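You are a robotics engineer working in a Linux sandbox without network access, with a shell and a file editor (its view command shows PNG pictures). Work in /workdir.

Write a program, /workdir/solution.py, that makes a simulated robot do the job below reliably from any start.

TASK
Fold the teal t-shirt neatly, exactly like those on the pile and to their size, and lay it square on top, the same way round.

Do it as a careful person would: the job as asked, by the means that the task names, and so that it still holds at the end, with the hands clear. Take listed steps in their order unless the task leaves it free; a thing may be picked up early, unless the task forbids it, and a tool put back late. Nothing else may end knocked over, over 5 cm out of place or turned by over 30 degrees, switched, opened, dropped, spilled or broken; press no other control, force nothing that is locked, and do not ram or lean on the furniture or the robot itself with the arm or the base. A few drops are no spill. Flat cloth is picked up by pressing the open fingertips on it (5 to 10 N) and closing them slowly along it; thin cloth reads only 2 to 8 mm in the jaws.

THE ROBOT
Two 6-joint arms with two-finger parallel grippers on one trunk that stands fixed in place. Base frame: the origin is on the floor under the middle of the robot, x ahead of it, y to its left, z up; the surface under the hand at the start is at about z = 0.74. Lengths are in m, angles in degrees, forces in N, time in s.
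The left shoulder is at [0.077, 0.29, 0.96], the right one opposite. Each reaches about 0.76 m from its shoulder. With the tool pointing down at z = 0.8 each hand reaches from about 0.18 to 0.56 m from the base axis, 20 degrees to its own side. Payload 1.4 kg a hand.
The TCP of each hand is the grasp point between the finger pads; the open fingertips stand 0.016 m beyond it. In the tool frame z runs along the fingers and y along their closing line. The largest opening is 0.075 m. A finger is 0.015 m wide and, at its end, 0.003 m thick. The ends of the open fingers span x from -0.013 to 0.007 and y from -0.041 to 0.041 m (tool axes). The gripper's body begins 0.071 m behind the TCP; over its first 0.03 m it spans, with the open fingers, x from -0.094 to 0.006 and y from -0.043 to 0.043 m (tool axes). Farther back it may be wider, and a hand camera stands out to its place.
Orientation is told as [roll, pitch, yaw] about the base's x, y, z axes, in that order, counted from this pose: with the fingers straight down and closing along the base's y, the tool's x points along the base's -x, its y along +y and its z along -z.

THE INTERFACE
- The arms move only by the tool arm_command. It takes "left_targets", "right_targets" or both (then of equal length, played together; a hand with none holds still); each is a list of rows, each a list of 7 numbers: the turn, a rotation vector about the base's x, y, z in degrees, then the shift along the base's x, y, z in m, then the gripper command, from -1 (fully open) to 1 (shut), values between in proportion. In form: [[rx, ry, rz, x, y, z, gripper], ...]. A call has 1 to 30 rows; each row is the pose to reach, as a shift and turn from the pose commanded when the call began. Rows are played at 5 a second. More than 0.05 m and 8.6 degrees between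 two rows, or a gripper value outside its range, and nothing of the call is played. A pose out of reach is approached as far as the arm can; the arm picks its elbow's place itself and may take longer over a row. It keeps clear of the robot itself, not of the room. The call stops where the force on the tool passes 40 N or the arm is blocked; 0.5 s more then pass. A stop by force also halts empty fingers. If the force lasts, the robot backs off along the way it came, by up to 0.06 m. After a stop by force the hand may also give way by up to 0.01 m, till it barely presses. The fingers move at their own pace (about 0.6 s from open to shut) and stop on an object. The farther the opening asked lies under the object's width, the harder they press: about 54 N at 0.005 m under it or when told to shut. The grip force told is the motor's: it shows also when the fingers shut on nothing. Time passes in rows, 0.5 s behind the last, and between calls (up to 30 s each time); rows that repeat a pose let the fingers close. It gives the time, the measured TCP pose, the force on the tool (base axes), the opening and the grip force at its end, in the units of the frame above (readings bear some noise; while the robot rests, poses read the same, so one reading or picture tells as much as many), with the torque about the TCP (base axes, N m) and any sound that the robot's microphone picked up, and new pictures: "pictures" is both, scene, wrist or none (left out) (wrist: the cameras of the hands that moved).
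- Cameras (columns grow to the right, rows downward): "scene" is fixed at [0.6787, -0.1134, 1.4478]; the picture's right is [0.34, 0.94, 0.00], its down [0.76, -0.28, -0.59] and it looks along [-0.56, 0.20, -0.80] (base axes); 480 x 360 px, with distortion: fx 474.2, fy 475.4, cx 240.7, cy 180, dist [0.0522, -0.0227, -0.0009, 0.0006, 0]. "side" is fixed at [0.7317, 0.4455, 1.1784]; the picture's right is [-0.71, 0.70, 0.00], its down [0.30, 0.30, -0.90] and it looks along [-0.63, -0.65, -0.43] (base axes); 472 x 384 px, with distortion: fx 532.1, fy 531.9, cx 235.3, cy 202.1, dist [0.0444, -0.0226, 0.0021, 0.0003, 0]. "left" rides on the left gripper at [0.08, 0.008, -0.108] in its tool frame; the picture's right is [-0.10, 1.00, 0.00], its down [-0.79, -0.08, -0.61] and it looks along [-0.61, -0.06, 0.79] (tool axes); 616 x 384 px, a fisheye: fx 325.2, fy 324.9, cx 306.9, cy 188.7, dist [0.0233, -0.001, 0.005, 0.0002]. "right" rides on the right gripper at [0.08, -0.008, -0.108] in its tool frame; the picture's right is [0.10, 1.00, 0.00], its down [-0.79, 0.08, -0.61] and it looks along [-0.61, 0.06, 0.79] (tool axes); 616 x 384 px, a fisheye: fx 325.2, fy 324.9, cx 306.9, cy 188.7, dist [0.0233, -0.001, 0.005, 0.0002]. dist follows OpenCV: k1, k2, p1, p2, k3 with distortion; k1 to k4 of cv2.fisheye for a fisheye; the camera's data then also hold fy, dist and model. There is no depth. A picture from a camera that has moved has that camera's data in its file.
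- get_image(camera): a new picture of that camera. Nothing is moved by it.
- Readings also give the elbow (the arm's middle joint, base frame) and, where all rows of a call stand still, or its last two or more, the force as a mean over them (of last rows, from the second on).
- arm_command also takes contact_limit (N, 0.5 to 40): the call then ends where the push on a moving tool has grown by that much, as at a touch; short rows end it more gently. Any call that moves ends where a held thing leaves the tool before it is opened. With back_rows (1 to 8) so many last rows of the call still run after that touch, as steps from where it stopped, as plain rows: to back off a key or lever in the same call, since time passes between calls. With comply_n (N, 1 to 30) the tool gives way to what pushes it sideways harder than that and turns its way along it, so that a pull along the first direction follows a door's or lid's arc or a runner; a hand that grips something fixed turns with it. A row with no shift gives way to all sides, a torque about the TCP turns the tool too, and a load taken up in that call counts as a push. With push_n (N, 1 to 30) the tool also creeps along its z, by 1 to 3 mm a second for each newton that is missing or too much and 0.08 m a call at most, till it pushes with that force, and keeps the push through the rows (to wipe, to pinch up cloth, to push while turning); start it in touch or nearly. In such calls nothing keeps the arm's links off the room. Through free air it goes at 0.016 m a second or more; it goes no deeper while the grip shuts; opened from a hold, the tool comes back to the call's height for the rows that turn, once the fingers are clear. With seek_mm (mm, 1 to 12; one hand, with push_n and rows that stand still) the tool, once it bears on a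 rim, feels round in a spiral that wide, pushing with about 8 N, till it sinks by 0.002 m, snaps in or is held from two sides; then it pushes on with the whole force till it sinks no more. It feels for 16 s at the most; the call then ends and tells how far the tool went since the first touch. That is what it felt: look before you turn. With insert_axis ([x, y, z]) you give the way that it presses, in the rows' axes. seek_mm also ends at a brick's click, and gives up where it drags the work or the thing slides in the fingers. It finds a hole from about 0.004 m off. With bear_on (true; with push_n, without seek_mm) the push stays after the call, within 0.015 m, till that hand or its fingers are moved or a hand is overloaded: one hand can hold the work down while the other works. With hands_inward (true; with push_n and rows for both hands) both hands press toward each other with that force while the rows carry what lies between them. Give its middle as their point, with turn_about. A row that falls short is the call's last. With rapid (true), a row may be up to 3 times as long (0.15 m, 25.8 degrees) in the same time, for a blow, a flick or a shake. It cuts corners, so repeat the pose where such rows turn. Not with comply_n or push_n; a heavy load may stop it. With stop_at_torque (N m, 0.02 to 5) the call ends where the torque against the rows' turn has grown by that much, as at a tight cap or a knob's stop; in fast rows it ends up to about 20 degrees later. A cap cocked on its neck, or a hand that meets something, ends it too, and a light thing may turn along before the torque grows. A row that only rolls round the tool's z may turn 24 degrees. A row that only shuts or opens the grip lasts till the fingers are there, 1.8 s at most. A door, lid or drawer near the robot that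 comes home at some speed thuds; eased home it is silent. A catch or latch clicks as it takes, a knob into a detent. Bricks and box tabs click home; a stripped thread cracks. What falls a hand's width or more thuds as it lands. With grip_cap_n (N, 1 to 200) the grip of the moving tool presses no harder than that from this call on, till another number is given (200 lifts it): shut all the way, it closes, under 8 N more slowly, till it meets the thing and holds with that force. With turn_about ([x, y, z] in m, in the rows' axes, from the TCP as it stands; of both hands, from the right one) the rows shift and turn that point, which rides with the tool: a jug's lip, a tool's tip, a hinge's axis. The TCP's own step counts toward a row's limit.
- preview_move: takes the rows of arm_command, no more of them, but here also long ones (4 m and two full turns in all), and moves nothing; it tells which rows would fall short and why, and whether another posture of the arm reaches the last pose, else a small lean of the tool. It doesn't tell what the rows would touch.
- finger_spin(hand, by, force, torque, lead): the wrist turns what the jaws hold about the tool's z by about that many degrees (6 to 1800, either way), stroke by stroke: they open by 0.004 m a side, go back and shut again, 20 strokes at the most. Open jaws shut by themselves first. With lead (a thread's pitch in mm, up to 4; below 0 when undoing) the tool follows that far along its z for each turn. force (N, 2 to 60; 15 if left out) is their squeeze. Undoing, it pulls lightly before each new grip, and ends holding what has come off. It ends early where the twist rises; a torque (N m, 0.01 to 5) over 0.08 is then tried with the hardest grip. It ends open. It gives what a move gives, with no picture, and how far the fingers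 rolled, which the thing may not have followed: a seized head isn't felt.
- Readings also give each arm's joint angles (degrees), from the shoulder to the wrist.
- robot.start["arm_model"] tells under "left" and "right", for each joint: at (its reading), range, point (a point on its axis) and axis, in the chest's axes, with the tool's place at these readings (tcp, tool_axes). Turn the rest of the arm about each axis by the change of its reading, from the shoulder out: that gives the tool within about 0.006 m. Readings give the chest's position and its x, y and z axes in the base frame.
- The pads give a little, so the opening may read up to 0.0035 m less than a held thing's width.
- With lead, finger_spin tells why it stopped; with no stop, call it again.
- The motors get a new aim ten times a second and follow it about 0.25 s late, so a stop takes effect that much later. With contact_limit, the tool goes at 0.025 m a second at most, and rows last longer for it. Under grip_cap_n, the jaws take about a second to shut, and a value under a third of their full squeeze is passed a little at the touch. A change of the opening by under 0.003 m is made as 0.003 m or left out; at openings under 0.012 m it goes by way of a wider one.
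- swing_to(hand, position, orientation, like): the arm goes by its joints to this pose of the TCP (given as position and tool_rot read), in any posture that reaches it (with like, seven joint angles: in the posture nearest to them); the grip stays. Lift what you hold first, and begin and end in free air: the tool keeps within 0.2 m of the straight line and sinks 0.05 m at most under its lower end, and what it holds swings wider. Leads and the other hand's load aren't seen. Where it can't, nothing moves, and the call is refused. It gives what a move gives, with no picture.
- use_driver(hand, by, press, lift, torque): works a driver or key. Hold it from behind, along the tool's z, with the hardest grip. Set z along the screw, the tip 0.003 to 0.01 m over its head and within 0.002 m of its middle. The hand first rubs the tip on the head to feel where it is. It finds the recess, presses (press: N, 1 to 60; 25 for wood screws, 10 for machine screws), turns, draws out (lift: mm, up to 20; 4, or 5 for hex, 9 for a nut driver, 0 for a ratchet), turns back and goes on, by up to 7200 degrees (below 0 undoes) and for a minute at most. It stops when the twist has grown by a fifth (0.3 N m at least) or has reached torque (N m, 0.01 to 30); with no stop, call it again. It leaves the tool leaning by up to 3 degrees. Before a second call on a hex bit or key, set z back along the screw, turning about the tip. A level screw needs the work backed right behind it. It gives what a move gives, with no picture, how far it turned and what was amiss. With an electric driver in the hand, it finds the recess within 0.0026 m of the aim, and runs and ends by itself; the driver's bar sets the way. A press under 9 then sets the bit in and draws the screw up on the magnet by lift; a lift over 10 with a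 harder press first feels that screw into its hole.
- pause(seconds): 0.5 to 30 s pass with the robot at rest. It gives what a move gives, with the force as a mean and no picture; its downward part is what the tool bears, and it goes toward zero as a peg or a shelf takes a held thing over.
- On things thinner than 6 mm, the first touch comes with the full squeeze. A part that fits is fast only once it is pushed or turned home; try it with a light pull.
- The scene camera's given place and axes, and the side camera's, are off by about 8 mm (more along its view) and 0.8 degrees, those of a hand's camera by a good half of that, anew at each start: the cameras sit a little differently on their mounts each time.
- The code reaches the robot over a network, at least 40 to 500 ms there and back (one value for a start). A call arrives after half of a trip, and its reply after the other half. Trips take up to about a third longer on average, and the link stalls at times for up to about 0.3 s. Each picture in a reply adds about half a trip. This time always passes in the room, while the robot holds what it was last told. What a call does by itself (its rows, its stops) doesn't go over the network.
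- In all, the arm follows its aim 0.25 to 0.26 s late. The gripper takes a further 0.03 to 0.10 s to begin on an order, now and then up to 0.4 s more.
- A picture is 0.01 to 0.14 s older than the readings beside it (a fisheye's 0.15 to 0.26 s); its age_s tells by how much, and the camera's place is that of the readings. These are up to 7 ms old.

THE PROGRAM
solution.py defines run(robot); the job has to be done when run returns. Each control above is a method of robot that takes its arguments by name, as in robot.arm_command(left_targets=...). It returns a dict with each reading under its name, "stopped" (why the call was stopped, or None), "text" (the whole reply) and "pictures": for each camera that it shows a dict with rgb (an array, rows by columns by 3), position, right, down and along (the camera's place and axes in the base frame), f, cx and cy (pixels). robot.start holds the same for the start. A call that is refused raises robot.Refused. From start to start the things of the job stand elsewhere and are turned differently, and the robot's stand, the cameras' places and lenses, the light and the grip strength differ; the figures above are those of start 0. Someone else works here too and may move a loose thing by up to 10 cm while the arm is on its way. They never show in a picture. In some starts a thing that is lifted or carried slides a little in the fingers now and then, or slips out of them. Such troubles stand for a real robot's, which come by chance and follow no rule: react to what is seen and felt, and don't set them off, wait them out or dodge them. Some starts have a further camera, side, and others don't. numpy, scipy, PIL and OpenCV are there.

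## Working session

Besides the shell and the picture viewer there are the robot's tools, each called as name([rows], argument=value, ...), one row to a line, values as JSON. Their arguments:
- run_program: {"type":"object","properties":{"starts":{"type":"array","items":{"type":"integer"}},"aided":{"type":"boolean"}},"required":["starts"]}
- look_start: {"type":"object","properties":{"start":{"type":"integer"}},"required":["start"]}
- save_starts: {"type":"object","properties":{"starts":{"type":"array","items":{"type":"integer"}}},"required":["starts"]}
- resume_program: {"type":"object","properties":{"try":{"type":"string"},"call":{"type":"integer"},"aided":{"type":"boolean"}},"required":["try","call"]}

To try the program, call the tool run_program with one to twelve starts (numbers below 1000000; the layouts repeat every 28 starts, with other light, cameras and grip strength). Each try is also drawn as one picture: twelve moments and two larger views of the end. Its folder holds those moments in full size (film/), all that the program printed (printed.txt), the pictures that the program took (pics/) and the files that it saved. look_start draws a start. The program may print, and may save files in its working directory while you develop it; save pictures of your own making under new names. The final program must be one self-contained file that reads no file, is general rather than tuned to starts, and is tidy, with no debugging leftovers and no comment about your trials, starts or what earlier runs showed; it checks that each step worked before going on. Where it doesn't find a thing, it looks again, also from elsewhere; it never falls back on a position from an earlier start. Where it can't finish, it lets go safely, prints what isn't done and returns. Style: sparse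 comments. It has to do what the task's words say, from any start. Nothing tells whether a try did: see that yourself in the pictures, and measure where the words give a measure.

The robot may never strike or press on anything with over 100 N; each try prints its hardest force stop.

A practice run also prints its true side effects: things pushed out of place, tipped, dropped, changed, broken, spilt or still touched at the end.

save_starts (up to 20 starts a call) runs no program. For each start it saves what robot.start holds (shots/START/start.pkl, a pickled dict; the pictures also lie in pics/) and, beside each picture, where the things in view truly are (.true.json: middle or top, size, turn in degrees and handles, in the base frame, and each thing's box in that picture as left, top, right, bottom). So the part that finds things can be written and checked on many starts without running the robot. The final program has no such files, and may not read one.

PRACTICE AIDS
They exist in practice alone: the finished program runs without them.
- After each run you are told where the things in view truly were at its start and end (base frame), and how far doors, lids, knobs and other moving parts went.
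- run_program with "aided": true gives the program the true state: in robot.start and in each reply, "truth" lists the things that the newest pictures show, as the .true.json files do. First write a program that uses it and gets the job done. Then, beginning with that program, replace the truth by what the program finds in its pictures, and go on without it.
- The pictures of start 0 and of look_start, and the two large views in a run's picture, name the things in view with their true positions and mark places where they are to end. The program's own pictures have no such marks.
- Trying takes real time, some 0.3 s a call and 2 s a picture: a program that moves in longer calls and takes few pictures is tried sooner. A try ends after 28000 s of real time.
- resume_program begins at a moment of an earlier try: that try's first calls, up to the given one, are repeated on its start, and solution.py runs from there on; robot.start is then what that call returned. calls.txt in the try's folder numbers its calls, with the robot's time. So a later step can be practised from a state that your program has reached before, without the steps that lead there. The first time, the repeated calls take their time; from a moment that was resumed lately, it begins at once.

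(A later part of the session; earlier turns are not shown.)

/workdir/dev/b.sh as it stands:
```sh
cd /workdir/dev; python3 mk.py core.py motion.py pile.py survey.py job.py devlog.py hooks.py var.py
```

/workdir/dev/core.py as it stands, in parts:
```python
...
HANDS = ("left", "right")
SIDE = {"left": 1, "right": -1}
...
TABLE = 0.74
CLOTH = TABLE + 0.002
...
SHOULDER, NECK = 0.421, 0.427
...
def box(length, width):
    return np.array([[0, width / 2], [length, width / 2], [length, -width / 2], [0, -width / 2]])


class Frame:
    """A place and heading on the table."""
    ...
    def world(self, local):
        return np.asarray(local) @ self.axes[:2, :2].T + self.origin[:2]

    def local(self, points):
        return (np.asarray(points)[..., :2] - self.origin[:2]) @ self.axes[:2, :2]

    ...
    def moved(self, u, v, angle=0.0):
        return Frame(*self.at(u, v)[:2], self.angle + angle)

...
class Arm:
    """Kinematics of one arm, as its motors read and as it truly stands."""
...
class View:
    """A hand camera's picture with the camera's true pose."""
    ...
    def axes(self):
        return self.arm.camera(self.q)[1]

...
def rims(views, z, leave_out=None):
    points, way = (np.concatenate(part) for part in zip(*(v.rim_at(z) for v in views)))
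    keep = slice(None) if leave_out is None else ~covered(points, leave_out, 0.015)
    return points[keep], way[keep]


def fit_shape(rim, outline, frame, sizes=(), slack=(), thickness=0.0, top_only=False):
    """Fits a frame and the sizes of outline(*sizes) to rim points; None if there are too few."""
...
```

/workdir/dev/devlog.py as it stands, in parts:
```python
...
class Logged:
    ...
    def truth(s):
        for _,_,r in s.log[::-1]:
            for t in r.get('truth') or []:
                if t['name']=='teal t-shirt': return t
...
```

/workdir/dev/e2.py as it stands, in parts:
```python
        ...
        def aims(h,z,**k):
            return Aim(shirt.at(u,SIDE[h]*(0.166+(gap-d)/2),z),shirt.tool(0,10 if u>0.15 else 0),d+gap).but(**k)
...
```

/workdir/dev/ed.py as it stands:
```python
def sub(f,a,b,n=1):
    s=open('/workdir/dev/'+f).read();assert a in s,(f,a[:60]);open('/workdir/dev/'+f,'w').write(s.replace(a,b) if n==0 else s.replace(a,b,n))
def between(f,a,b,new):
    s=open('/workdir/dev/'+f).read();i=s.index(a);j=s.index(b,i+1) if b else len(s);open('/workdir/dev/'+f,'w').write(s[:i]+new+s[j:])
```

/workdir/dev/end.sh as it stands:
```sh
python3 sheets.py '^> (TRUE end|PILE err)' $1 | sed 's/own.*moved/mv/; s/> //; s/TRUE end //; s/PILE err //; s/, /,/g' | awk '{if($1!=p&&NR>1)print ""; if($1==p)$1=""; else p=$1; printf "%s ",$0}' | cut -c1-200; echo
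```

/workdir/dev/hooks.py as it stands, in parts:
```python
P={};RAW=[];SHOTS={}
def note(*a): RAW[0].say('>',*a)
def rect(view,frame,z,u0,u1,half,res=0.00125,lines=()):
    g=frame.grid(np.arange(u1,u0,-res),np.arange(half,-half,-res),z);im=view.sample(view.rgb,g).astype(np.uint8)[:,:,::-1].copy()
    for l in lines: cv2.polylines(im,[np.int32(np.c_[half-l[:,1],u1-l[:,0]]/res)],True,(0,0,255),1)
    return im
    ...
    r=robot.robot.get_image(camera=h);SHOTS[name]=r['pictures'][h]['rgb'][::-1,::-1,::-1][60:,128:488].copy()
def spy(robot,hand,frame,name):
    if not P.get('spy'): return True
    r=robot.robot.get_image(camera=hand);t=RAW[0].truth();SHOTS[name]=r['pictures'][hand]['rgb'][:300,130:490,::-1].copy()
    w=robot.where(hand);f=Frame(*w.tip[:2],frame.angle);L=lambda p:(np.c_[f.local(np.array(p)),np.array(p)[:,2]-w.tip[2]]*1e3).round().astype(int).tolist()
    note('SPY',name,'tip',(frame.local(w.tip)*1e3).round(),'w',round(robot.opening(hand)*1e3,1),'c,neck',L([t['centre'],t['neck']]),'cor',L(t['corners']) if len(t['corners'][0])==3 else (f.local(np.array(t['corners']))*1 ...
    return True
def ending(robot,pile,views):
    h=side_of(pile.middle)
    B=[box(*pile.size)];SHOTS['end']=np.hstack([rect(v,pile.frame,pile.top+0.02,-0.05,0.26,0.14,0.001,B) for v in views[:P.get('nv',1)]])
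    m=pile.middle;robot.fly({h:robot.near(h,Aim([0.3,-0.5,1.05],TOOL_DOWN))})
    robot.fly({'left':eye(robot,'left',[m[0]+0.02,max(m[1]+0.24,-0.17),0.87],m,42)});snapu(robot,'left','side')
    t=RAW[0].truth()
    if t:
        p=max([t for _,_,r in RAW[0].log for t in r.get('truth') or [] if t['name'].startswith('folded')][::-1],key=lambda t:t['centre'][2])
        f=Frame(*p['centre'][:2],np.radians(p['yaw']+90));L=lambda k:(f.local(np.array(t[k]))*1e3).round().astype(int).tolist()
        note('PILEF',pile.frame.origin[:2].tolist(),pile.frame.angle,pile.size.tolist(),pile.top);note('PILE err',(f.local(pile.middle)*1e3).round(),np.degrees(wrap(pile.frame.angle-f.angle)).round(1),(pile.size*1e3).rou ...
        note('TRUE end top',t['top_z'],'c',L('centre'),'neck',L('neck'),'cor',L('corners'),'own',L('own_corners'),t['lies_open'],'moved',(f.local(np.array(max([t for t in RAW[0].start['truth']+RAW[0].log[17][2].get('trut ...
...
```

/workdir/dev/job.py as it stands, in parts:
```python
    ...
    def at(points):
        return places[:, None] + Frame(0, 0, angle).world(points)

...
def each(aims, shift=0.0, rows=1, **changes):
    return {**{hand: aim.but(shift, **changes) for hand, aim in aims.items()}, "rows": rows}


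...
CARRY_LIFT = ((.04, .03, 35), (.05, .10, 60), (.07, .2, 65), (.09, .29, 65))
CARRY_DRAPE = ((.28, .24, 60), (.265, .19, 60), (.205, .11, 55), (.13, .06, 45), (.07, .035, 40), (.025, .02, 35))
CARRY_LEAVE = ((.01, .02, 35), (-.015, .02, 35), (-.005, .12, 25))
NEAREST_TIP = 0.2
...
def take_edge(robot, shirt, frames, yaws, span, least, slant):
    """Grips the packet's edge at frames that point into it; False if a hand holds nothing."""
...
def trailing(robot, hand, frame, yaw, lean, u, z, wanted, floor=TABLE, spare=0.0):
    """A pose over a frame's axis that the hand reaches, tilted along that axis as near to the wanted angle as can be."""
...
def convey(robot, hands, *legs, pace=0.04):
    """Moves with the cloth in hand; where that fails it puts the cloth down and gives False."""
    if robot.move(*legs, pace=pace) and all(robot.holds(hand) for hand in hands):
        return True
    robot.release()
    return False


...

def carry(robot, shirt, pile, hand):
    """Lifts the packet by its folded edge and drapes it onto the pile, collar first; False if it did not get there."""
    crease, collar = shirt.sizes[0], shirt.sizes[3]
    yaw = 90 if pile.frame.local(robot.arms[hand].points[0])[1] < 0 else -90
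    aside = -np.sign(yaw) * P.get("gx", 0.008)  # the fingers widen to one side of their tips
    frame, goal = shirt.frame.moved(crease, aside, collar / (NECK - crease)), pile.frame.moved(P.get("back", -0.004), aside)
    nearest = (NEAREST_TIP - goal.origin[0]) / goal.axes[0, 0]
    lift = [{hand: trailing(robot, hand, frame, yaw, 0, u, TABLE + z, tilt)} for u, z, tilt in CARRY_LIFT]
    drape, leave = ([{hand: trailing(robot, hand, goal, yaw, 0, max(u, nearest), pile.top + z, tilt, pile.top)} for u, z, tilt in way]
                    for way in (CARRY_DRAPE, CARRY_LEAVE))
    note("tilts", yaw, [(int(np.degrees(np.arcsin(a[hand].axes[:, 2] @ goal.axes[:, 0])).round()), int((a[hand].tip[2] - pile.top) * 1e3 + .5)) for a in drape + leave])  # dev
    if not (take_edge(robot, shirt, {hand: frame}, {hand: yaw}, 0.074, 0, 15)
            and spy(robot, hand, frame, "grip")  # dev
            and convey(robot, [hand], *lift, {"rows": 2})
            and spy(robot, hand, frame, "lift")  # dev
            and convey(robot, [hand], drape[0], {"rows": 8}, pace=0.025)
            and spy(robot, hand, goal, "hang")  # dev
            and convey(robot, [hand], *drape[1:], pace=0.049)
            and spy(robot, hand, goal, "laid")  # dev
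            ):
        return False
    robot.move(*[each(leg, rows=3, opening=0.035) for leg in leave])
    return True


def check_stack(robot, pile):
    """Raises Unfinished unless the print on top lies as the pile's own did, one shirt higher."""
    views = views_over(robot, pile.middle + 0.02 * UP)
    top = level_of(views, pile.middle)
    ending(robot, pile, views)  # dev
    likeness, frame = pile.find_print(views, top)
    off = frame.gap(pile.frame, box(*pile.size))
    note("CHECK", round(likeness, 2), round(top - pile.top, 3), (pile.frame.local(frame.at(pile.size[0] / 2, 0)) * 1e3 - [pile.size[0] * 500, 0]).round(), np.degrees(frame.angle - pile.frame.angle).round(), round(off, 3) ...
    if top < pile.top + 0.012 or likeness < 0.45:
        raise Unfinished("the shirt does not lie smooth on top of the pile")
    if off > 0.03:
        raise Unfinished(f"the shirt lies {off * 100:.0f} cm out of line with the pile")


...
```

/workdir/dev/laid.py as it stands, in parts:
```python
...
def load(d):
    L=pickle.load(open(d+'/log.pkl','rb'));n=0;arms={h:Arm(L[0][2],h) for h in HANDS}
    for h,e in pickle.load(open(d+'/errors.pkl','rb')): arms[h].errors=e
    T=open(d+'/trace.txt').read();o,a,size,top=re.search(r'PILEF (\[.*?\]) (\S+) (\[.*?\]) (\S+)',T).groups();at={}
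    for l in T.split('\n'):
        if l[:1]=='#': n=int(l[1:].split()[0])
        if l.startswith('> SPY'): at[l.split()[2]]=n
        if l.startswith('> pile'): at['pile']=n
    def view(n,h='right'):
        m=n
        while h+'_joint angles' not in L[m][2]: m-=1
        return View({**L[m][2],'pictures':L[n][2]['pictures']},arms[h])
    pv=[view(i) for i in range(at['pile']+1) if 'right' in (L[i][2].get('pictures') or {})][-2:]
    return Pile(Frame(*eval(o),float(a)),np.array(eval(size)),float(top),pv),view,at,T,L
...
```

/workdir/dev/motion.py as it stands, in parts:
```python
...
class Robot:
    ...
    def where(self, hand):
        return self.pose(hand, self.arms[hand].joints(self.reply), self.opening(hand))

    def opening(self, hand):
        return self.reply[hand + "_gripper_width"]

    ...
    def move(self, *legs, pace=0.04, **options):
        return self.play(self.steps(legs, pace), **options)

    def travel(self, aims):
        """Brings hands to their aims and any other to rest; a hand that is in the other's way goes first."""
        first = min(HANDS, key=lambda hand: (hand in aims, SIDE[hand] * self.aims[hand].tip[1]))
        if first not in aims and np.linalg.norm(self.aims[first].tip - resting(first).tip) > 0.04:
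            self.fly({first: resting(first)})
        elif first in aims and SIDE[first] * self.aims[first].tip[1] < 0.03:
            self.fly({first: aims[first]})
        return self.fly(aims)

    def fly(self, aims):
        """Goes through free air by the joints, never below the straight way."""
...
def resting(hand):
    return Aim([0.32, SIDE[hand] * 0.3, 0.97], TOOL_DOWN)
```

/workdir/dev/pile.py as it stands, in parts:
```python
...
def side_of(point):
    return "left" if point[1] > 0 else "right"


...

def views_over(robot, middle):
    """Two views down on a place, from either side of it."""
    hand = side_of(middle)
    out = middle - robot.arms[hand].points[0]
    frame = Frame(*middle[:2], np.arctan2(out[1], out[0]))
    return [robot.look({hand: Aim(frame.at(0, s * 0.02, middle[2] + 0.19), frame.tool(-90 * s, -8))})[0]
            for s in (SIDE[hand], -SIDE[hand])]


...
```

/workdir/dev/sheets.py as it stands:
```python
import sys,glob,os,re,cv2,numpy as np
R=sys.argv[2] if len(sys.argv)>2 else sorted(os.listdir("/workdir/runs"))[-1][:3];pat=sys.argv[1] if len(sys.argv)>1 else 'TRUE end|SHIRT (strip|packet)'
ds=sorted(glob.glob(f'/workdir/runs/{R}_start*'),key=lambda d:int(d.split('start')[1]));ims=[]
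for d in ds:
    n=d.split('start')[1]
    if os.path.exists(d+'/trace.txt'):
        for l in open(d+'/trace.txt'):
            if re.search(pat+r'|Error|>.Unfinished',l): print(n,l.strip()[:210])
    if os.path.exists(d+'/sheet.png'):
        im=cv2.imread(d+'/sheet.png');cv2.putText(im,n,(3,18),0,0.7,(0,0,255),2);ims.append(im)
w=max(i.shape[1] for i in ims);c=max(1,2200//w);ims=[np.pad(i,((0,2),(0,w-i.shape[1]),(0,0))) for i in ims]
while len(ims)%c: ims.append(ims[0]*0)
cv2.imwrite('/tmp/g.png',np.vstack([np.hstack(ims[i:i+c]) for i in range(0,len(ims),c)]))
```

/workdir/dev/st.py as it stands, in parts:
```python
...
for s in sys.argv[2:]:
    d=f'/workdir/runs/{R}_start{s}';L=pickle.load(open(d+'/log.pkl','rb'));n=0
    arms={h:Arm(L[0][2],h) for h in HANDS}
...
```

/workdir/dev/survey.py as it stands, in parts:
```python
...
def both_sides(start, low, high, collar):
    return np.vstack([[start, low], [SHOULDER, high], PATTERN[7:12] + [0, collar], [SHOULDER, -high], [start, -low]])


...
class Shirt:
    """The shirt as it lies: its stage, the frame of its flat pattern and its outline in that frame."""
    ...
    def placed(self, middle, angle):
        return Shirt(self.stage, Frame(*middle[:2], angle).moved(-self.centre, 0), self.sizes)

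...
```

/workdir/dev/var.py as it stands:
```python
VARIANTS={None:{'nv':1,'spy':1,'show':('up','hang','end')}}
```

View /tmp/a.png

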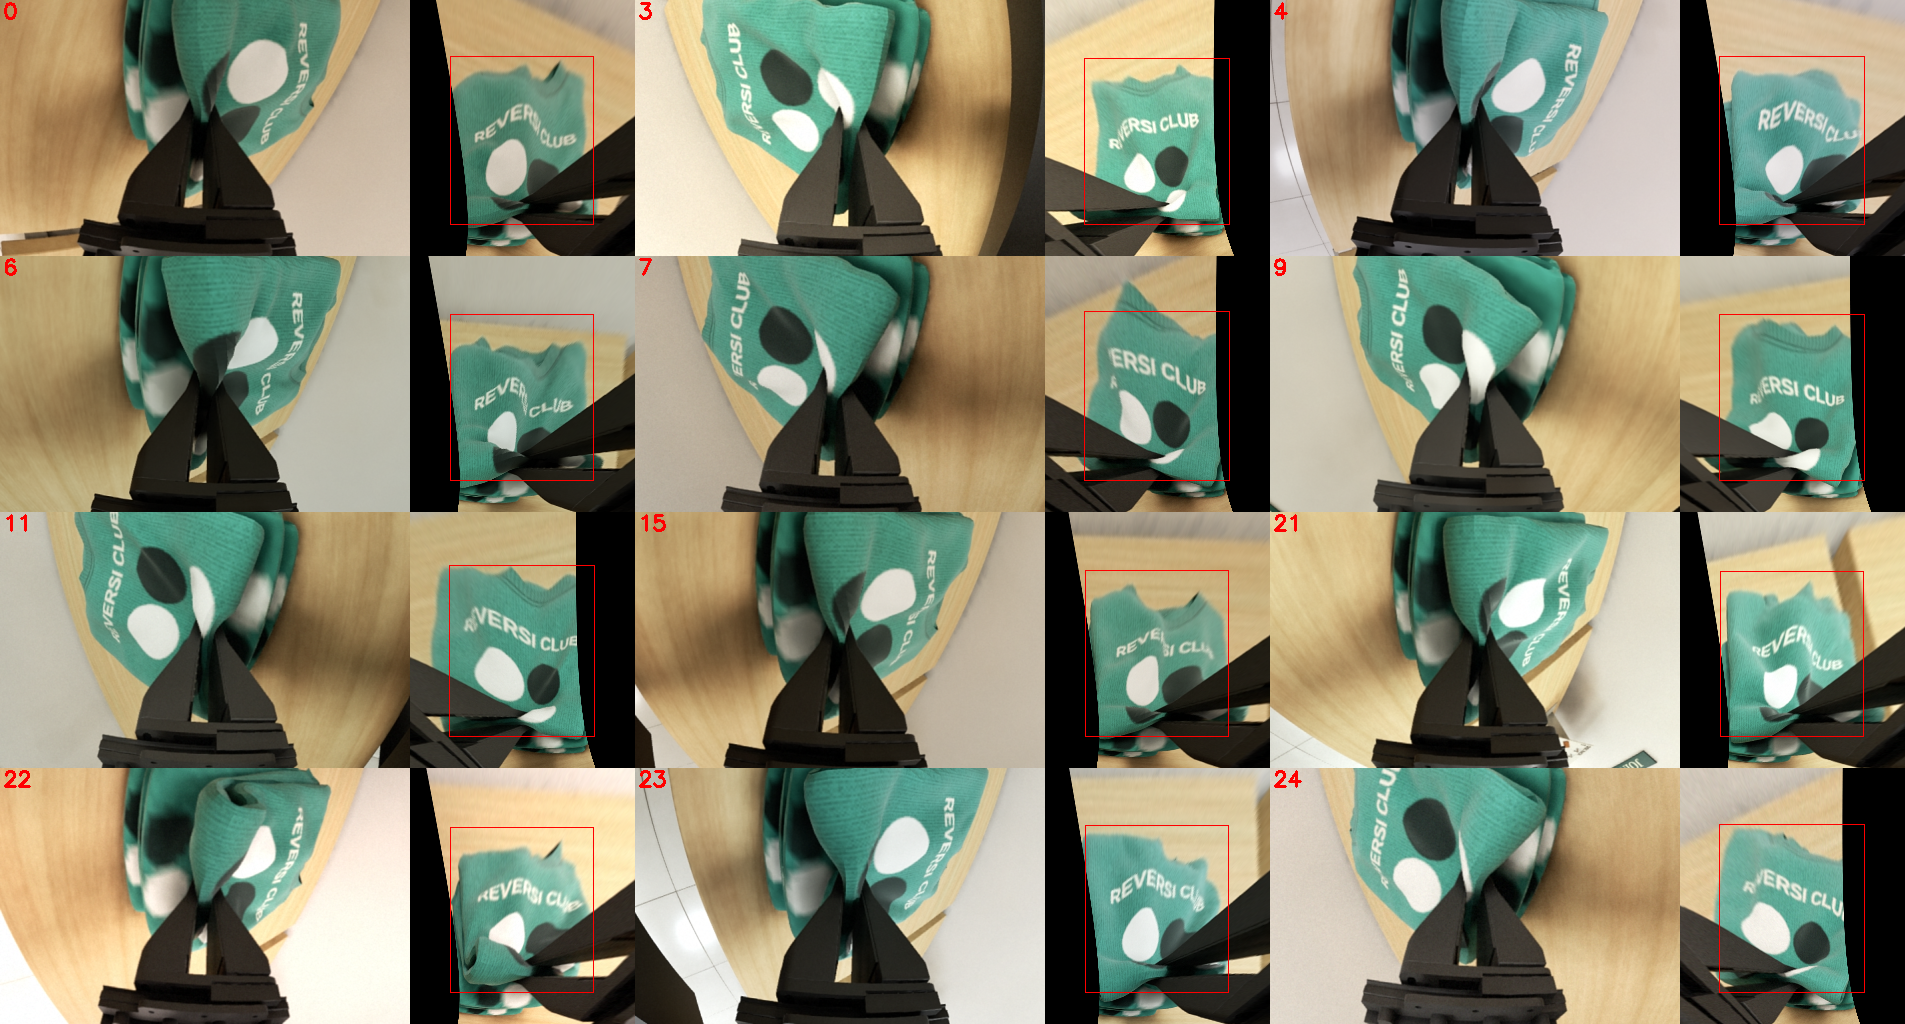

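```bash
cd /workdir/dev; cp job.py old/job_038.py; cat > /tmp/e.py <<'EOF'
from ed import *
sub('pile.py','''def views_over(robot, middle):
    """Two views down on a place, from either side of it."""
    hand = side_of(middle)
''','''def views_over(robot, middle, hand=None):
    """Two views down on a place, from either side of it."""
    hand = hand or side_of(middle)
''')
sub('motion.py','''        """Brings hands to their aims and any other to rest; a hand that is in the other's way goes first."""
        first = min(HANDS, key=lambda hand: (hand in aims, SIDE[hand] * self.aims[hand].tip[1]))
        if first not in aims and np.linalg''','''        """Brings hands to their aims and any other that is open to rest; a hand in the other's way goes first."""
        first = min(HANDS, key=lambda hand: (hand in aims, SIDE[hand] * self.aims[hand].tip[1]))
        if first not in aims and self.aims[first].opening > 0.01 and np.linalg''')
between('job.py','def carry(','def check_stack','''def drift(robot, shirt, frame, watcher):
    """How far aside and askew of a frame the packet has come down, as the free hand's camera shows it."""
    views = views_over(robot, frame.at(0.16, 0, TABLE + 0.02), watcher)
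    robot.fly({watcher: resting(watcher)})
    crease, pinched = shirt.sizes[0], frame.moved(-0.1, 0).world(box(0.15, 0.4))
    fit = fit_shape(rims(views, shirt.level, pinched), both_sides, frame.moved(-crease, 0), shirt.sizes,
                    (0.001, 0.004, 0.004, 0.003), shirt.level - CLOTH)
    if fit is None:
        return 0.0, 0.0
    SHOTS["reh"] = np.hstack([rect(v, frame, shirt.level + .01, -0.04, 0.27, 0.14, 0.001, [frame.local(fit[0].world(both_sides(*fit[1])))]) for v in views[:P.get("nr", 1)]])  # dev
    note("DRIFT", (frame.local(fit[0].at(crease, 0)) * 1e3).round(), np.degrees(fit[0].angle - frame.angle).round(1), (fit[1] * 1e3).round(), (np.array(shirt.sizes) * 1e3).round())  # dev
    return frame.local(fit[0].at(crease, 0))[1], fit[0].angle - frame.angle


def carry(robot, shirt, pile, hand):
    """Lifts the packet by its folded edge and drapes it onto the pile, collar first; False if it did not get there."""
    crease, collar = shirt.sizes[0], shirt.sizes[3]
    yaw = 90 if pile.frame.local(robot.arms[hand].points[0])[1] < 0 else -90
    aside = -np.sign(yaw) * P.get("gx", 0.008)  # the fingers widen to one side of their tips
    place = shirt.frame.moved(crease, 0, P.get("col", 1) * collar / (NECK - crease))

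    def legs(way, frame, level):
        frame = frame.moved(0, aside)
        nearest = (NEAREST_TIP - frame.origin[0]) / frame.axes[0, 0]
        return [{hand: trailing(robot, hand, frame, yaw, 0, max(u, nearest), level + z, tilt, level)} for u, z, tilt in way]

    def lay(frame, level):
        drape = legs(CARRY_DRAPE, frame, level)
        note("tilts", yaw, [int(np.degrees(np.arcsin(a[hand].axes[:, 2] @ frame.axes[:, 0])).round()) for a in drape])  # dev
        return (convey(robot, [hand], *legs(CARRY_LIFT, place, TABLE), {"rows": 2})
                and convey(robot, [hand], drape[0], {"rows": 8}, pace=0.025)
                and spy(robot, hand, frame, "hang")  # dev
                and convey(robot, [hand], *drape[1:], pace=0.049)
                and spy(robot, hand, frame, "laid")  # dev
                )

    if not (take_edge(robot, shirt, {hand: place.moved(0, aside)}, {hand: yaw}, 0.074, 0, 15) and lay(place, TABLE)):
        return False
    offset, skew = np.array(drift(robot, shirt, place, "left" if hand == "right" else "right")) * P.get("gain", 1)
    goal = pile.frame.moved(P.get("back", -0.004), -offset, -skew)
    if not lay(goal, pile.top):
        return False
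    robot.move(*[each(leg, rows=3, opening=0.035) for leg in legs(CARRY_LEAVE, goal, pile.top)])
    return True


''')
between('hooks.py','def spy','def ending','''def spy(robot,hand,frame,name):
    if not P.get('spy'): return True
    r=robot.robot.get_image(camera=hand);t=RAW[0].truth();w=robot.where(hand);L=lambda p:(frame.local(np.array(p))*1e3).round().astype(int).tolist()
    c=frame.local(np.array(t['corners']))*1e3;z=np.array(t['corners'])[:,2];o=np.argsort(c[:,0]-(1e4*z if name=='hang' else 0));a,b=(c[k][np.argsort(c[k][:,1])] for k in(o[:2],o[2:]))
    note('SPY',name,'tip',L(w.tip),'w',round(robot.opening(hand)*1e3,1),'c',L(t['centre']),'neck',L(t['neck']),'fold',a.mean(0).round(),'sh',b.mean(0).round(),'rot',[int(np.degrees(np.arctan2(k[0,0]-k[1,0],k[1,1]-k[0,1])).round()) for k in(a,b)],'wid',[int(k[1,1]-k[0,1]) for k in(a,b)])
    return True
''')
EOF
PYTHONPATH=. python3 /tmp/e.py; echo "VARIANTS={None:{'nv':1,'spy':1,'gain':0.0,'show':('up','reh','end')}}" > var.py; ./b.sh
```

```text
46 keys
```

run_program(starts=[3,11,24,4,15,21,19,25], aided=true)

```text
start 3: the program ran to its end; ended at 273 s after 105 calls; force stops 0; side effects: none; picture: runs/039_start3/film.png
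truly, at the start (base frame, m): teal t-shirt middle [0.432, 0.071, 0.742], its own corners (two of the hem, then the upper outer ends) [[0.187, -0.075, 0.742], [0.215, 0.257, 0.742], [0.568, 0.313, 0.743], [0.525, -0.19, 0.743]], the middle of its top edge [0.634, 0.054, 0.742], 100% lying open; folded teal t-shirt middle [0.345, -0.4, 0.792], turned -115.0 degrees; folded teal t-shirt middle [0.351, -0.403, 0.771], turned -114.0 degrees; folded teal t-shirt middle [0.348, -0.394, 0.75], turned -117.0 degrees
truly, at the end (base frame, m): teal t-shirt middle [0.333, -0.391, 0.821], its own corners (two of the hem, then the upper outer ends) [[0.44, -0.419, 0.812], [0.41, -0.43, 0.804], [0.384, -0.406, 0.834], [0.35, -0.462, 0.812]], the middle of its top edge [0.427, -0.431, 0.805], 24% lying open; folded teal t-shirt middle [0.345, -0.4, 0.792], turned -115.0 degrees; folded teal t-shirt middle [0.351, -0.403, 0.771], turned -114.0 degrees; folded teal t-shirt middle [0.348, -0.394, 0.75], turned -117.0 degrees

start 11: the program ran to its end; ended at 295 s after 113 calls; force stops 0; side effects: none; picture: runs/039_start11/film.png
truly, at the start (base frame, m): teal t-shirt middle [0.457, 0.138, 0.742], its own corners (two of the hem, then the upper outer ends) [[0.275, -0.081, 0.742], [0.191, 0.241, 0.742], [0.504, 0.412, 0.743], [0.632, -0.077, 0.743]], the middle of its top edge [0.653, 0.19, 0.742], 100% lying open; folded teal t-shirt middle [0.4, -0.312, 0.792], turned -107.0 degrees; folded teal t-shirt middle [0.408, -0.32, 0.771], turned -106.0 degrees; folded teal t-shirt middle [0.404, -0.312, 0.75], turned -108.0 degrees
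truly, at the end (base frame, m): teal t-shirt middle [0.396, -0.314, 0.818], its own corners (two of the hem, then the upper outer ends) [[0.498, -0.3, 0.808], [0.483, -0.38, 0.816], [0.471, -0.321, 0.832], [0.449, -0.351, 0.811]], the middle of its top edge [0.498, -0.362, 0.817], 28% lying open; folded teal t-shirt middle [0.4, -0.312, 0.792], turned -107.0 degrees; folded teal t-shirt middle [0.408, -0.32, 0.771], turned -106.0 degrees; folded teal t-shirt middle [0.404, -0.312, 0.75], turned -108.0 degrees

start 24: the program ran to its end; ended at 275 s after 105 calls; force stops 0; side effects: none; picture: runs/039_start24/film.png
truly, at the start (base frame, m): teal t-shirt middle [0.49, 0.125, 0.742], its own corners (two of the hem, then the upper outer ends) [[0.265, -0.05, 0.742], [0.252, 0.283, 0.742], [0.595, 0.382, 0.743], [0.614, -0.123, 0.743]], the middle of its top edge [0.693, 0.133, 0.742], 100% lying open; folded teal t-shirt middle [0.476, -0.351, 0.792], turned -117.0 degrees; folded teal t-shirt middle [0.483, -0.353, 0.771], turned -116.0 degrees; folded teal t-shirt middle [0.479, -0.345, 0.75], turned -119.0 degrees
truly, at the end (base frame, m): teal t-shirt middle [0.468, -0.351, 0.818], its own corners (two of the hem, then the upper outer ends) [[0.596, -0.358, 0.816], [0.526, -0.395, 0.808], [0.536, -0.372, 0.831], [0.527, -0.384, 0.811]], the middle of its top edge [0.546, -0.42, 0.804], 27% lying open; folded teal t-shirt middle [0.476, -0.351, 0.792], turned -117.0 degrees; folded teal t-shirt middle [0.483, -0.353, 0.771], turned -116.0 degrees; folded teal t-shirt middle [0.479, -0.345, 0.75], turned -119.0 degrees
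<run_path>.Unfinished: the shirt lies 4 cm out of line with the pile

start 4: the program ran to its end; ended at 272 s after 104 calls; force stops 0; side effects: none; picture: runs/039_start4/film.png
truly, at the start (base frame, m): teal t-shirt middle [0.507, 0.106, 0.742], its own corners (two of the hem, then the upper outer ends) [[0.258, -0.033, 0.742], [0.296, 0.298, 0.742], [0.65, 0.344, 0.743], [0.592, -0.158, 0.743]], the middle of its top edge [0.709, 0.083, 0.742], 100% lying open; folded teal t-shirt middle [0.398, -0.348, 0.792], turned -78.0 degrees; folded teal t-shirt middle [0.41, -0.343, 0.771], turned -77.0 degrees; folded teal t-shirt middle [0.403, -0.338, 0.75], turned -79.0 degrees
truly, at the end (base frame, m): teal t-shirt middle [0.385, -0.349, 0.819], its own corners (two of the hem, then the upper outer ends) [[0.478, -0.323, 0.819], [0.474, -0.348, 0.819], [0.427, -0.308, 0.822], [0.438, -0.384, 0.828]], the middle of its top edge [0.49, -0.328, 0.815], 25% lying open; folded teal t-shirt middle [0.398, -0.348, 0.792], turned -78.0 degrees; folded teal t-shirt middle [0.41, -0.343, 0.771], turned -77.0 degrees; folded teal t-shirt middle [0.403, -0.338, 0.75], turned -79.0 degrees

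start 15: the program ran to its end; ended at 271 s after 98 calls; force stops 0; side effects: none; picture: runs/039_start15/film.png
truly, at the start (base frame, m): teal t-shirt middle [0.476, 0.078, 0.742], its own corners (two of the hem, then the upper outer ends) [[0.213, -0.033, 0.742], [0.288, 0.292, 0.742], [0.645, 0.298, 0.743], [0.531, -0.194, 0.743]], the middle of its top edge [0.674, 0.032, 0.742], 100% lying open; folded teal t-shirt middle [0.399, -0.346, 0.792], turned -87.0 degrees; folded teal t-shirt middle [0.412, -0.344, 0.771], turned -86.0 degrees; folded teal t-shirt middle [0.406, -0.341, 0.75], turned -88.0 degrees
truly, at the end (base frame, m): teal t-shirt middle [0.393, -0.342, 0.82], its own corners (two of the hem, then the upper outer ends) [[0.466, -0.289, 0.812], [0.505, -0.353, 0.814], [0.451, -0.307, 0.827], [0.459, -0.372, 0.823]], the middle of its top edge [0.503, -0.326, 0.817], 25% lying open; folded teal t-shirt middle [0.399, -0.346, 0.792], turned -87.0 degrees; folded teal t-shirt middle [0.412, -0.344, 0.771], turned -86.0 degrees; folded teal t-shirt middle [0.406, -0.341, 0.75], turned -88.0 degrees

start 21: the program ran to its end; ended at 286 s after 104 calls; force stops 0; side effects: none; picture: runs/039_start21/film.png
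truly, at the start (base frame, m): teal t-shirt middle [0.516, 0.046, 0.742], its own corners (two of the hem, then the upper outer ends) [[0.282, -0.117, 0.742], [0.287, 0.215, 0.742], [0.635, 0.296, 0.743], [0.627, -0.208, 0.743]], the middle of its top edge [0.719, 0.043, 0.742], 100% lying open; folded teal t-shirt middle [0.482, -0.425, 0.792], turned -104.0 degrees; folded teal t-shirt middle [0.491, -0.435, 0.771], turned -103.0 degrees; folded teal t-shirt middle [0.486, -0.427, 0.75], turned -105.0 degrees
truly, at the end (base frame, m): teal t-shirt middle [0.473, -0.428, 0.817], its own corners (two of the hem, then the upper outer ends) [[0.574, -0.441, 0.807], [0.566, -0.467, 0.815], [0.505, -0.441, 0.824], [0.511, -0.487, 0.813]], the middle of its top edge [0.574, -0.47, 0.817], 27% lying open; folded teal t-shirt middle [0.479, -0.425, 0.792], turned -104.0 degrees; folded teal t-shirt middle [0.491, -0.435, 0.771], turned -103.0 degrees; folded teal t-shirt middle [0.486, -0.427, 0.75], turned -105.0 degrees
<run_path>.Unfinished: the shirt lies 3 cm out of line with the pile

start 19: the program ran to its end; ended at 320 s after 105 calls; force stops 0; side effects: none; picture: runs/039_start19/film.png
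truly, at the start (base frame, m): teal t-shirt middle [0.486, -0.007, 0.742], its own corners (two of the hem, then the upper outer ends) [[0.239, -0.149, 0.742], [0.273, 0.182, 0.742], [0.626, 0.233, 0.743], [0.575, -0.27, 0.743]], the middle of its top edge [0.688, -0.027, 0.742], 100% lying open; folded teal t-shirt middle [0.295, -0.397, 0.792], turned -90.0 degrees; folded teal t-shirt middle [0.308, -0.398, 0.771], turned -89.0 degrees; folded teal t-shirt middle [0.3, -0.395, 0.75], turned -91.0 degrees
truly, at the end (base frame, m): teal t-shirt middle [0.283, -0.392, 0.816], its own corners (two of the hem, then the upper outer ends) [[0.376, -0.361, 0.807], [0.389, -0.394, 0.809], [0.325, -0.369, 0.82], [0.339, -0.446, 0.813]], the middle of its top edge [0.391, -0.398, 0.813], 25% lying open; folded teal t-shirt middle [0.295, -0.397, 0.792], turned -90.0 degrees; folded teal t-shirt middle [0.308, -0.398, 0.771], turned -89.0 degrees; folded teal t-shirt middle [0.3, -0.395, 0.75], turned -91.0 degrees

start 25: the program ran to its end; ended at 300 s after 105 calls; force stops 0; side effects: none; picture: runs/039_start25/film.png
truly, at the start (base frame, m): teal t-shirt middle [0.423, -0.094, 0.742], its own corners (two of the hem, then the upper outer ends) [[0.223, -0.298, 0.742], [0.167, 0.031, 0.742], [0.493, 0.174, 0.743], [0.579, -0.323, 0.743]], the middle of its top edge [0.623, -0.06, 0.742], 100% lying open; folded teal t-shirt middle [0.469, -0.533, 0.792], turned -109.0 degrees; folded teal t-shirt middle [0.477, -0.54, 0.771], turned -107.0 degrees; folded teal t-shirt middle [0.472, -0.531, 0.75], turned -110.0 degrees
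truly, at the end (base frame, m): teal t-shirt middle [0.469, -0.53, 0.818], its own corners (two of the hem, then the upper outer ends) [[0.571, -0.516, 0.807], [0.552, -0.601, 0.805], [0.528, -0.518, 0.821], [0.515, -0.568, 0.809]], the middle of its top edge [0.573, -0.568, 0.804], 28% lying open; folded teal t-shirt middle [0.469, -0.533, 0.792], turned -109.0 degrees; folded teal t-shirt middle [0.477, -0.54, 0.771], turned -107.0 degrees; folded teal t-shirt middle [0.472, -0.531, 0.75], turned -110.0 degrees
```

```bash
cd /workdir/dev; sh end.sh; python3 sheets.py '^> (SPY laid|CHECK|DRIFT)|   ! [lr]|^> still [1-9]' | sed 's/> SPY //; s/, /,/g; s/\. / /g; s/\.]/]/g; s/  */ /g' | cut -c1-130
```

```text
3 [-0. -2.] 1.0 [206. 180.] 0.798  top 0.848 c [-15,3] neck [87,7] cor [[96,-71],[91,84],[-117,66],[-105,-73]] mv [-0. -0.] 
4 [-9.  2.] 0.9 [210. 180.] 0.792  top 0.842 c [-13,2] neck [94,0] cor [[-104,-75],[86,-91],[79,98],[-107,75]] mv [-0. -0.] 
11 [-14. -10.] -2.3 [212. 182.] 0.792  top 0.844 c [-3,-3] neck [108,-19] cor [[86,-117],[93,88],[-97,85],[-102,-78]] mv [-0. -0.] 
15 [-10.  -3.] 0.4 [207. 180.] 0.796  top 0.851 c [-6,4] neck [105,15] cor [[-90,-79],[104,-82],[86,95],[-113,75]] mv [-0. -0.] 
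19 [-9. -1.] 1.2 [206. 178.] 0.8  top 0.839 c [-12,5] neck [96,-1] cor [[-108,-73],[91,-87],[74,103],[-111,76]] mv [-0. -0.] 
21 [ 1. -5.] 0.6 [206. 179.] 0.798  top 0.842 c [-5,-4] neck [103,-21] cor [[88,-108],[92,88],[-99,80],[-111,-77]] mv [-3. -1.]  <run_path>.Unfinished: the shirt lies 3 cm out of line with the pile 
24 [ 1. -0.] 0.7 [209. 181.] 0.794  top 0.843 c [-7,-4] neck [94,-30] cor [[70,-122],[95,92],[-78,77],[-117,-74]] mv [-0. -0.]  <run_path>.Unfinished: the shirt lies 4 cm out of line with the pile 
25 [-4.  2.] 1.2 [208. 180.] 0.796  top 0.839 c [-1,3] neck [110,1] cor [[108,-94],[94,110],[-108,76],[-88,-88]] mv [-0. -0.] 

3 laid tip [27,-6] w 7.6 c [90,7] neck [192,3] fold [3 3] sh [198 1] rot [-2,0] wid [139,157]
3 > DRIFT [-17 -3] 0.9 [217 71 83 0] [217 70 86 -1]
3 laid tip [31,-7] w 7.2 c [94,5] neck [195,7] fold [6 0] sh [201 6] rot [-1,1] wid [138,154]
3 > CHECK 0.95 0.038 [ 0 -0] 2.0 0.005
4 laid tip [30,7] w 6.7 c [98,-4] neck [196,-8] fold [ 5 -5] sh [198 -2] rot [1,1] wid [141,179]
4 > DRIFT [-16 2] -1.0 [223 67 92 -5] [223 74 88 -6]
4 laid tip [32,4] w 6.7 c [104,-1] neck [210,-5] fold [13 -0] sh [199 -1] rot [0,0] wid [146,187]
4 > CHECK 0.92 0.04 [-2 -8] 0.0 0.008
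11 laid tip [27,-7] w 7.7 c [107,-4] neck [220,-14] fold [10 -4] sh [208 -9] rot [4,2] wid [151,201]
11 > DRIFT [-1 -8] -2.2 [220 90 100 -15] [220 83 103 -14]
11 laid tip [30,-7] w 7.6 c [120,8] neck [231,-4] fold [24 10] sh [212 -1] rot [1,0] wid [156,204]
11 > CHECK 0.94 0.03 [ 5 -14] -4.0 0.025
15 laid tip [29,7] w 6.3 c [101,4] neck [209,11] fold [4 0] sh [206 4] rot [3,2] wid [144,180]
15 > DRIFT [-2 -1] 1.1 [224 77 91 -1] [224 74 91 -3]
15 laid tip [30,5] w 6.2 c [111,7] neck [222,18] fold [16 0] sh [211 9] rot [9,5] wid [147,175]
15 > CHECK 0.95 0.04 [4 0] 2.0 0.008
19 laid tip [28,6] w 7.7 c [101,-2] neck [210,-9] fold [ 7 -4] sh [206 -9] rot [-1,0] wid [138,172]
19 > DRIFT [-1 -8] 3.3 [227 77 91 -11] [227 72 91 -14]
19 laid tip [34,6] w 7.3 c [107,6] neck [212,-3] fold [26 3] sh [199 7] rot [-2,4] wid [139,190]
19 > CHECK 0.92 0.034 [-0 -4] -2.0 0.008
21 laid tip [28,8] w 6.1 c [100,-3] neck [205,-19] fold [5 7] sh [203 -17] rot [-3,-5] wid [145,181]
21 > DRIFT [-7 1] -6.1 [221 83 92 -6] [221 77 89 -3]
21 laid tip [29,7] w 6.1 c [102,1] neck [209,-17] fold [6 8] sh [196 -6] rot [-3,-2] wid [146,196]
21 > CHECK 0.96 0.034 [ 2 -14] -8.0 0.033
21 <run_path>.Unfinished: the shirt lies 3 cm out of line with the pile
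24 laid tip [29,-6] w 7.8 c [93,1] neck [196,-26] fold [-1 6] sh [192 -20] rot [-3,-9] wid [154,196]
24 > DRIFT [-13 8] -7.2 [219 80 103 -11] [219 75 105 -11]
24 laid tip [33,-5] w 7.6 c [102,-4] neck [201,-29] fold [15 4] sh [190 -16] rot [-13,-8] wid [148,213]
24 > CHECK 0.96 0.032 [ -1 -16] -10.0 0.038
24 <run_path>.Unfinished: the shirt lies 4 cm out of line with the pile
25 laid tip [28,7] w 6.4 c [98,-6] neck [210,-15] fold [ 6 -13] sh [205 -5] rot [3,0] wid [156,194]
25 > DRIFT [-2 -5] -0.4 [219 84 98 -13] [219 85 99 -14]
25 laid tip [33,7] w 6.4 c [111,1] neck [221,-4] fold [16 -8] sh [212 3] rot [4,3] wid [159,201]
25 > CHECK 0.95 0.032 [16 -4] 0.0 0.016
```

View /tmp/g.png

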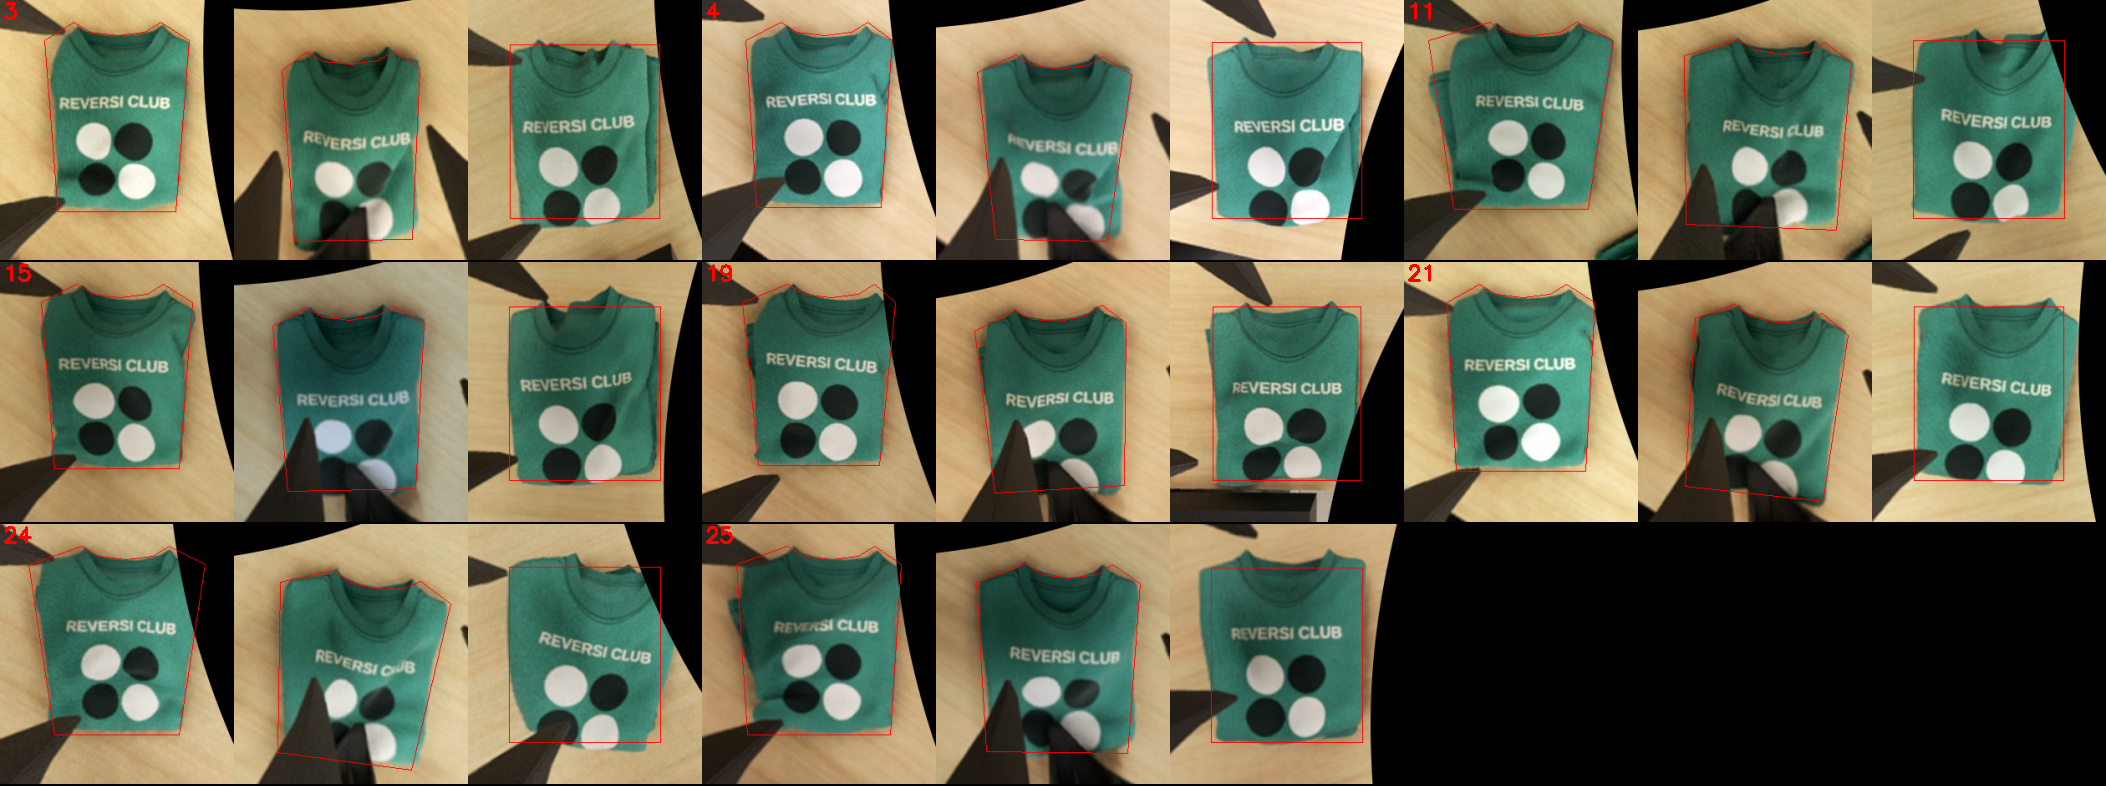

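```bash
cd /workdir/runs; for d in 03[789]_*; do echo -n "${d/_start/ } "; grep -E '^> SHIRT (one|strip|packet)' $d/trace.txt | sed 's/.*\[\(.*\)\]$/\1/; s/\.//g; s/^ *//; s/  */ /g' | uniq | head -6 | tr '\n' '|'; grep -E '^> side' $d/trace.txt | awk '{printf " %s", $5}'; grep -E '^> SHIRT flat' $d/trace.txt | tail -1 | sed 's/> SHIRT flat//; s/\[\]//; s/\. / /; s/  */ /g'; done | sort -k2,2n -s | cut -c1-150
```

```text
037 0 79 86|9 78 82 -4|221 77 80 -3|220 77 83 -5|220 72 94 -8|220 72 94 -13| -0.82 -0.76 [454 15.] 1.6 
038 0 81 87|10 78 85 -2|221 78 84 1|220 79 85 -3|224 76 89 -4| -0.82 -0.76 [457 14.] 1.8 
037 2 93 100|5 83 93 -15|223 88 90 -14|222 85 93 -14|217 81 97 11| -0.82 -0.48 [492 143.] 1.3 
037 3 68 91|5 78 84 -11|5 78 85 -13|5 78 85 -14|6 78 84 -13|5 78 85 -13| -0.94 -0.79 [421 69.] -3.9 
038 3 80 91|8 80 84 -9|216 78 81 -2|215 79 80 -9|213 74 84 6| -0.87 -0.76 [454 36.] -2.4 
039 3 68 88|7 72 85 -6|221 74 81 -1|222 75 80 -6|217 70 86 -1| -0.87 -0.76 [454 36.] -2.4 
038 4 62 88|8 75 88 -1|224 78 86 1|221 81 88 -0|216 73 94 -1| -0.9 -0.63 [461 63.] -0.7 
039 4 64 89|9 74 93 1|217 80 90 1|217 83 91 -1|223 74 88 -6| -0.9 -0.63 [461 62.] -0.8 
037 5 82 88|6 78 84 -5|218 78 81 -1|213 79 82 -3|212 75 97 -3| -0.92 -0.56 [465 109.] 0.1 
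037 6 76 86|7 74 89 -0|226 79 86 -2|224 80 86 -1|221 77 86 -11| -0.76 -0.85 [461 -40.] 0.9 
038 6 71 84|7 77 90 0|228 80 87 0|225 79 87 1|228 76 87 -10| -0.73 -0.82 [464 -40.] 1.2 
037 7 64 88|7 74 88 -1|224 76 87 -0|221 77 88 -2|222 73 89 -1| -0.92 -0.63 [454 84.] 0.6 
038 7 78 90|7 78 91 -0|218 80 90 0|218 82 91 -1|215 77 92 -2| -0.92 -0.63 [455 87.] 0.6 
038 9 61 88|7 74 88 -1|228 77 86 0|227 77 86 -0|224 72 89 0| -0.89 -0.7 [452 62.] 2.2 
037 10 78 87|7 80 88 -2|223 81 86 1|223 80 85 0|221 76 85 -0| -0.87 -0.65 [475 74.] -18.4 
037 11 82 76|6 88 92 12|222 90 91 14|218 90 94 14|225 84 102 -14| -0.97 -0.55 [447 127.] 11.0 
038 11 81 77|6 83 89 5|224 85 88 14|222 86 92 14|223 82 95 -14| -0.94 -0.6 [458 98.] 0.6 
039 11 77 84|8 84 94 5|219 87 94 11|218 89 100 10|221 81 111 -14|220 83 103 -14| -0.94 -0.6 [457 100.] 1.2 
038 15 77 94|7 79 92 -5|225 80 92 -0|223 83 91 -3|225 75 96 1| -0.89 -0.68 [459 78.] -13.7 
039 15 78 93|5 82 90 -6|223 81 89 -0|222 82 88 -4|224 74 91 -3| -0.89 -0.68 [459 78.] -13.7 
037 16 77 87|7 83 92 0|226 85 89 2|220 88 92 -0|221 83 100 -0| -0.85 -0.47 [504 91.] -0.1 
037 19 67 86|7 72 86 -2|231 77 82 -2|230 77 83 1|229 77 82 -3|231 79 88 -14| -0.79 -0.79 [461 -3.] -5.5 
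039 19 70 87|8 71 87 -2|229 79 81 -1|228 77 83 1|227 77 83 -0|227 72 91 -14| -0.79 -0.79 [461 -3.] -5.5 
037 20 77 91|7 77 87 -7|224 77 87 0|224 80 86 -5|222 80 85 -4|219 74 94 -1| -0.9 -0.66 [451 78.] -3.0 
038 21 79 87|7 79 89 -1|221 81 86 2|221 82 87 -1|222 76 94 -2| -0.79 -0.73 [468 27.] -1.2 
039 21 77 87|7 81 89 -2|224 84 85 -0|222 81 87 -1|221 77 89 -3| -0.79 -0.73 [465 26.] -1.3 
038 22 76 88|6 78 81 -4|223 73 79 -1|219 74 81 -8|221 69 80 12| -0.82 -0.55 [493 78.] 1.5 
038 23 77 87|8 81 88 -3|218 80 86 1|215 82 86 -2|211 79 95 -2| -0.85 -0.7 [462 52.] -2.9 
037 24 79 86|8 80 86 -1|223 79 83 0|220 80 85 -3|221 73 89 -5| -0.87 -0.63 [470 73.] 1.2 
038 24 79 88|7 82 88 -0|222 81 86 2|220 81 89 -0|219 73 95 -11| -0.9 -0.62 [460 76.] 3.7 
039 24 76 86|9 82 89 0|220 84 86 2|216 85 88 -1|219 75 105 -11| -0.9 -0.63 [461 79.] 4.7 
039 25 81 88|11 85 90 -1|215 83 90 -1|213 83 89 -0|219 85 99 -14| -0.76 -0.85 [454 -36.] 2.8 
```

```bash
cd /workdir/dev; cat > stg.py <<'EOF'
import sys,re,pickle,cv2,glob,numpy as np
from laid import *
# stg.py run:start ... : rectified pictures of each stage
rows=[]
for a in sys.argv[1:]:
    R,s=a.split(':');d=f'/workdir/runs/{R}_start{s}';L=pickle.load(open(d+'/log.pkl','rb'));arms={h:Arm(L[0][2],h) for h in HANDS}
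    for h,e in pickle.load(open(d+'/errors.pkl','rb')): arms[h].errors=e
    ims=[];n=0
    for l in open(d+'/trace.txt'):
        if l[0]=='#': n=int(l[1:].split()[0])
        m=re.match(r'> SHIRT (one side|strip|packet) \[(.*?)\] (\S+) \[(.*?)\]',l)
        if m and len(ims)<5:
            sh=Shirt(m[1],Frame(0,0,0),np.array(m[4].split(),float)/1e3).placed(np.array(m[2].split(),float)/1e3,np.radians(float(m[3])))
            V=[View(r,arms[h]) for _,_,r in L[:n+1] for h in HANDS if h in (r.get('pictures') or {})][-2:]
            u0=.18 if m[1]=='packet' else -.02;A,B=(rect(v,sh.frame,sh.level+.006,u0,.46,.135,.0012 if m[1]=='packet' else .0016,[sh.shape]) for v in V);k=A.shape[1]//2
            im=np.hstack([A[:,:k],B[:,k:]]) if m[1]!='packet' else A;ims.append(np.pad(im,((0,301-im.shape[0]),(0,0),(0,0))))
    im=np.hstack(ims);cv2.putText(im,a,(3,18),0,0.6,(0,0,255),2);rows.append(im)
w=max(r.shape[1] for r in rows);rows=[np.pad(r,((0,0),(0,w-r.shape[1]),(0,0))) for r in rows]+[np.zeros((301,w,3),np.uint8)]*(len(rows)%2)
cv2.imwrite('/tmp/a.png',np.vstack([np.hstack(rows[i:i+2]) for i in range(0,len(rows),2)]))
EOF
python3 stg.py 039:11 039:24 039:25 039:19 039:3 038:22 038:6 037:16
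```

```text
(no output)
```

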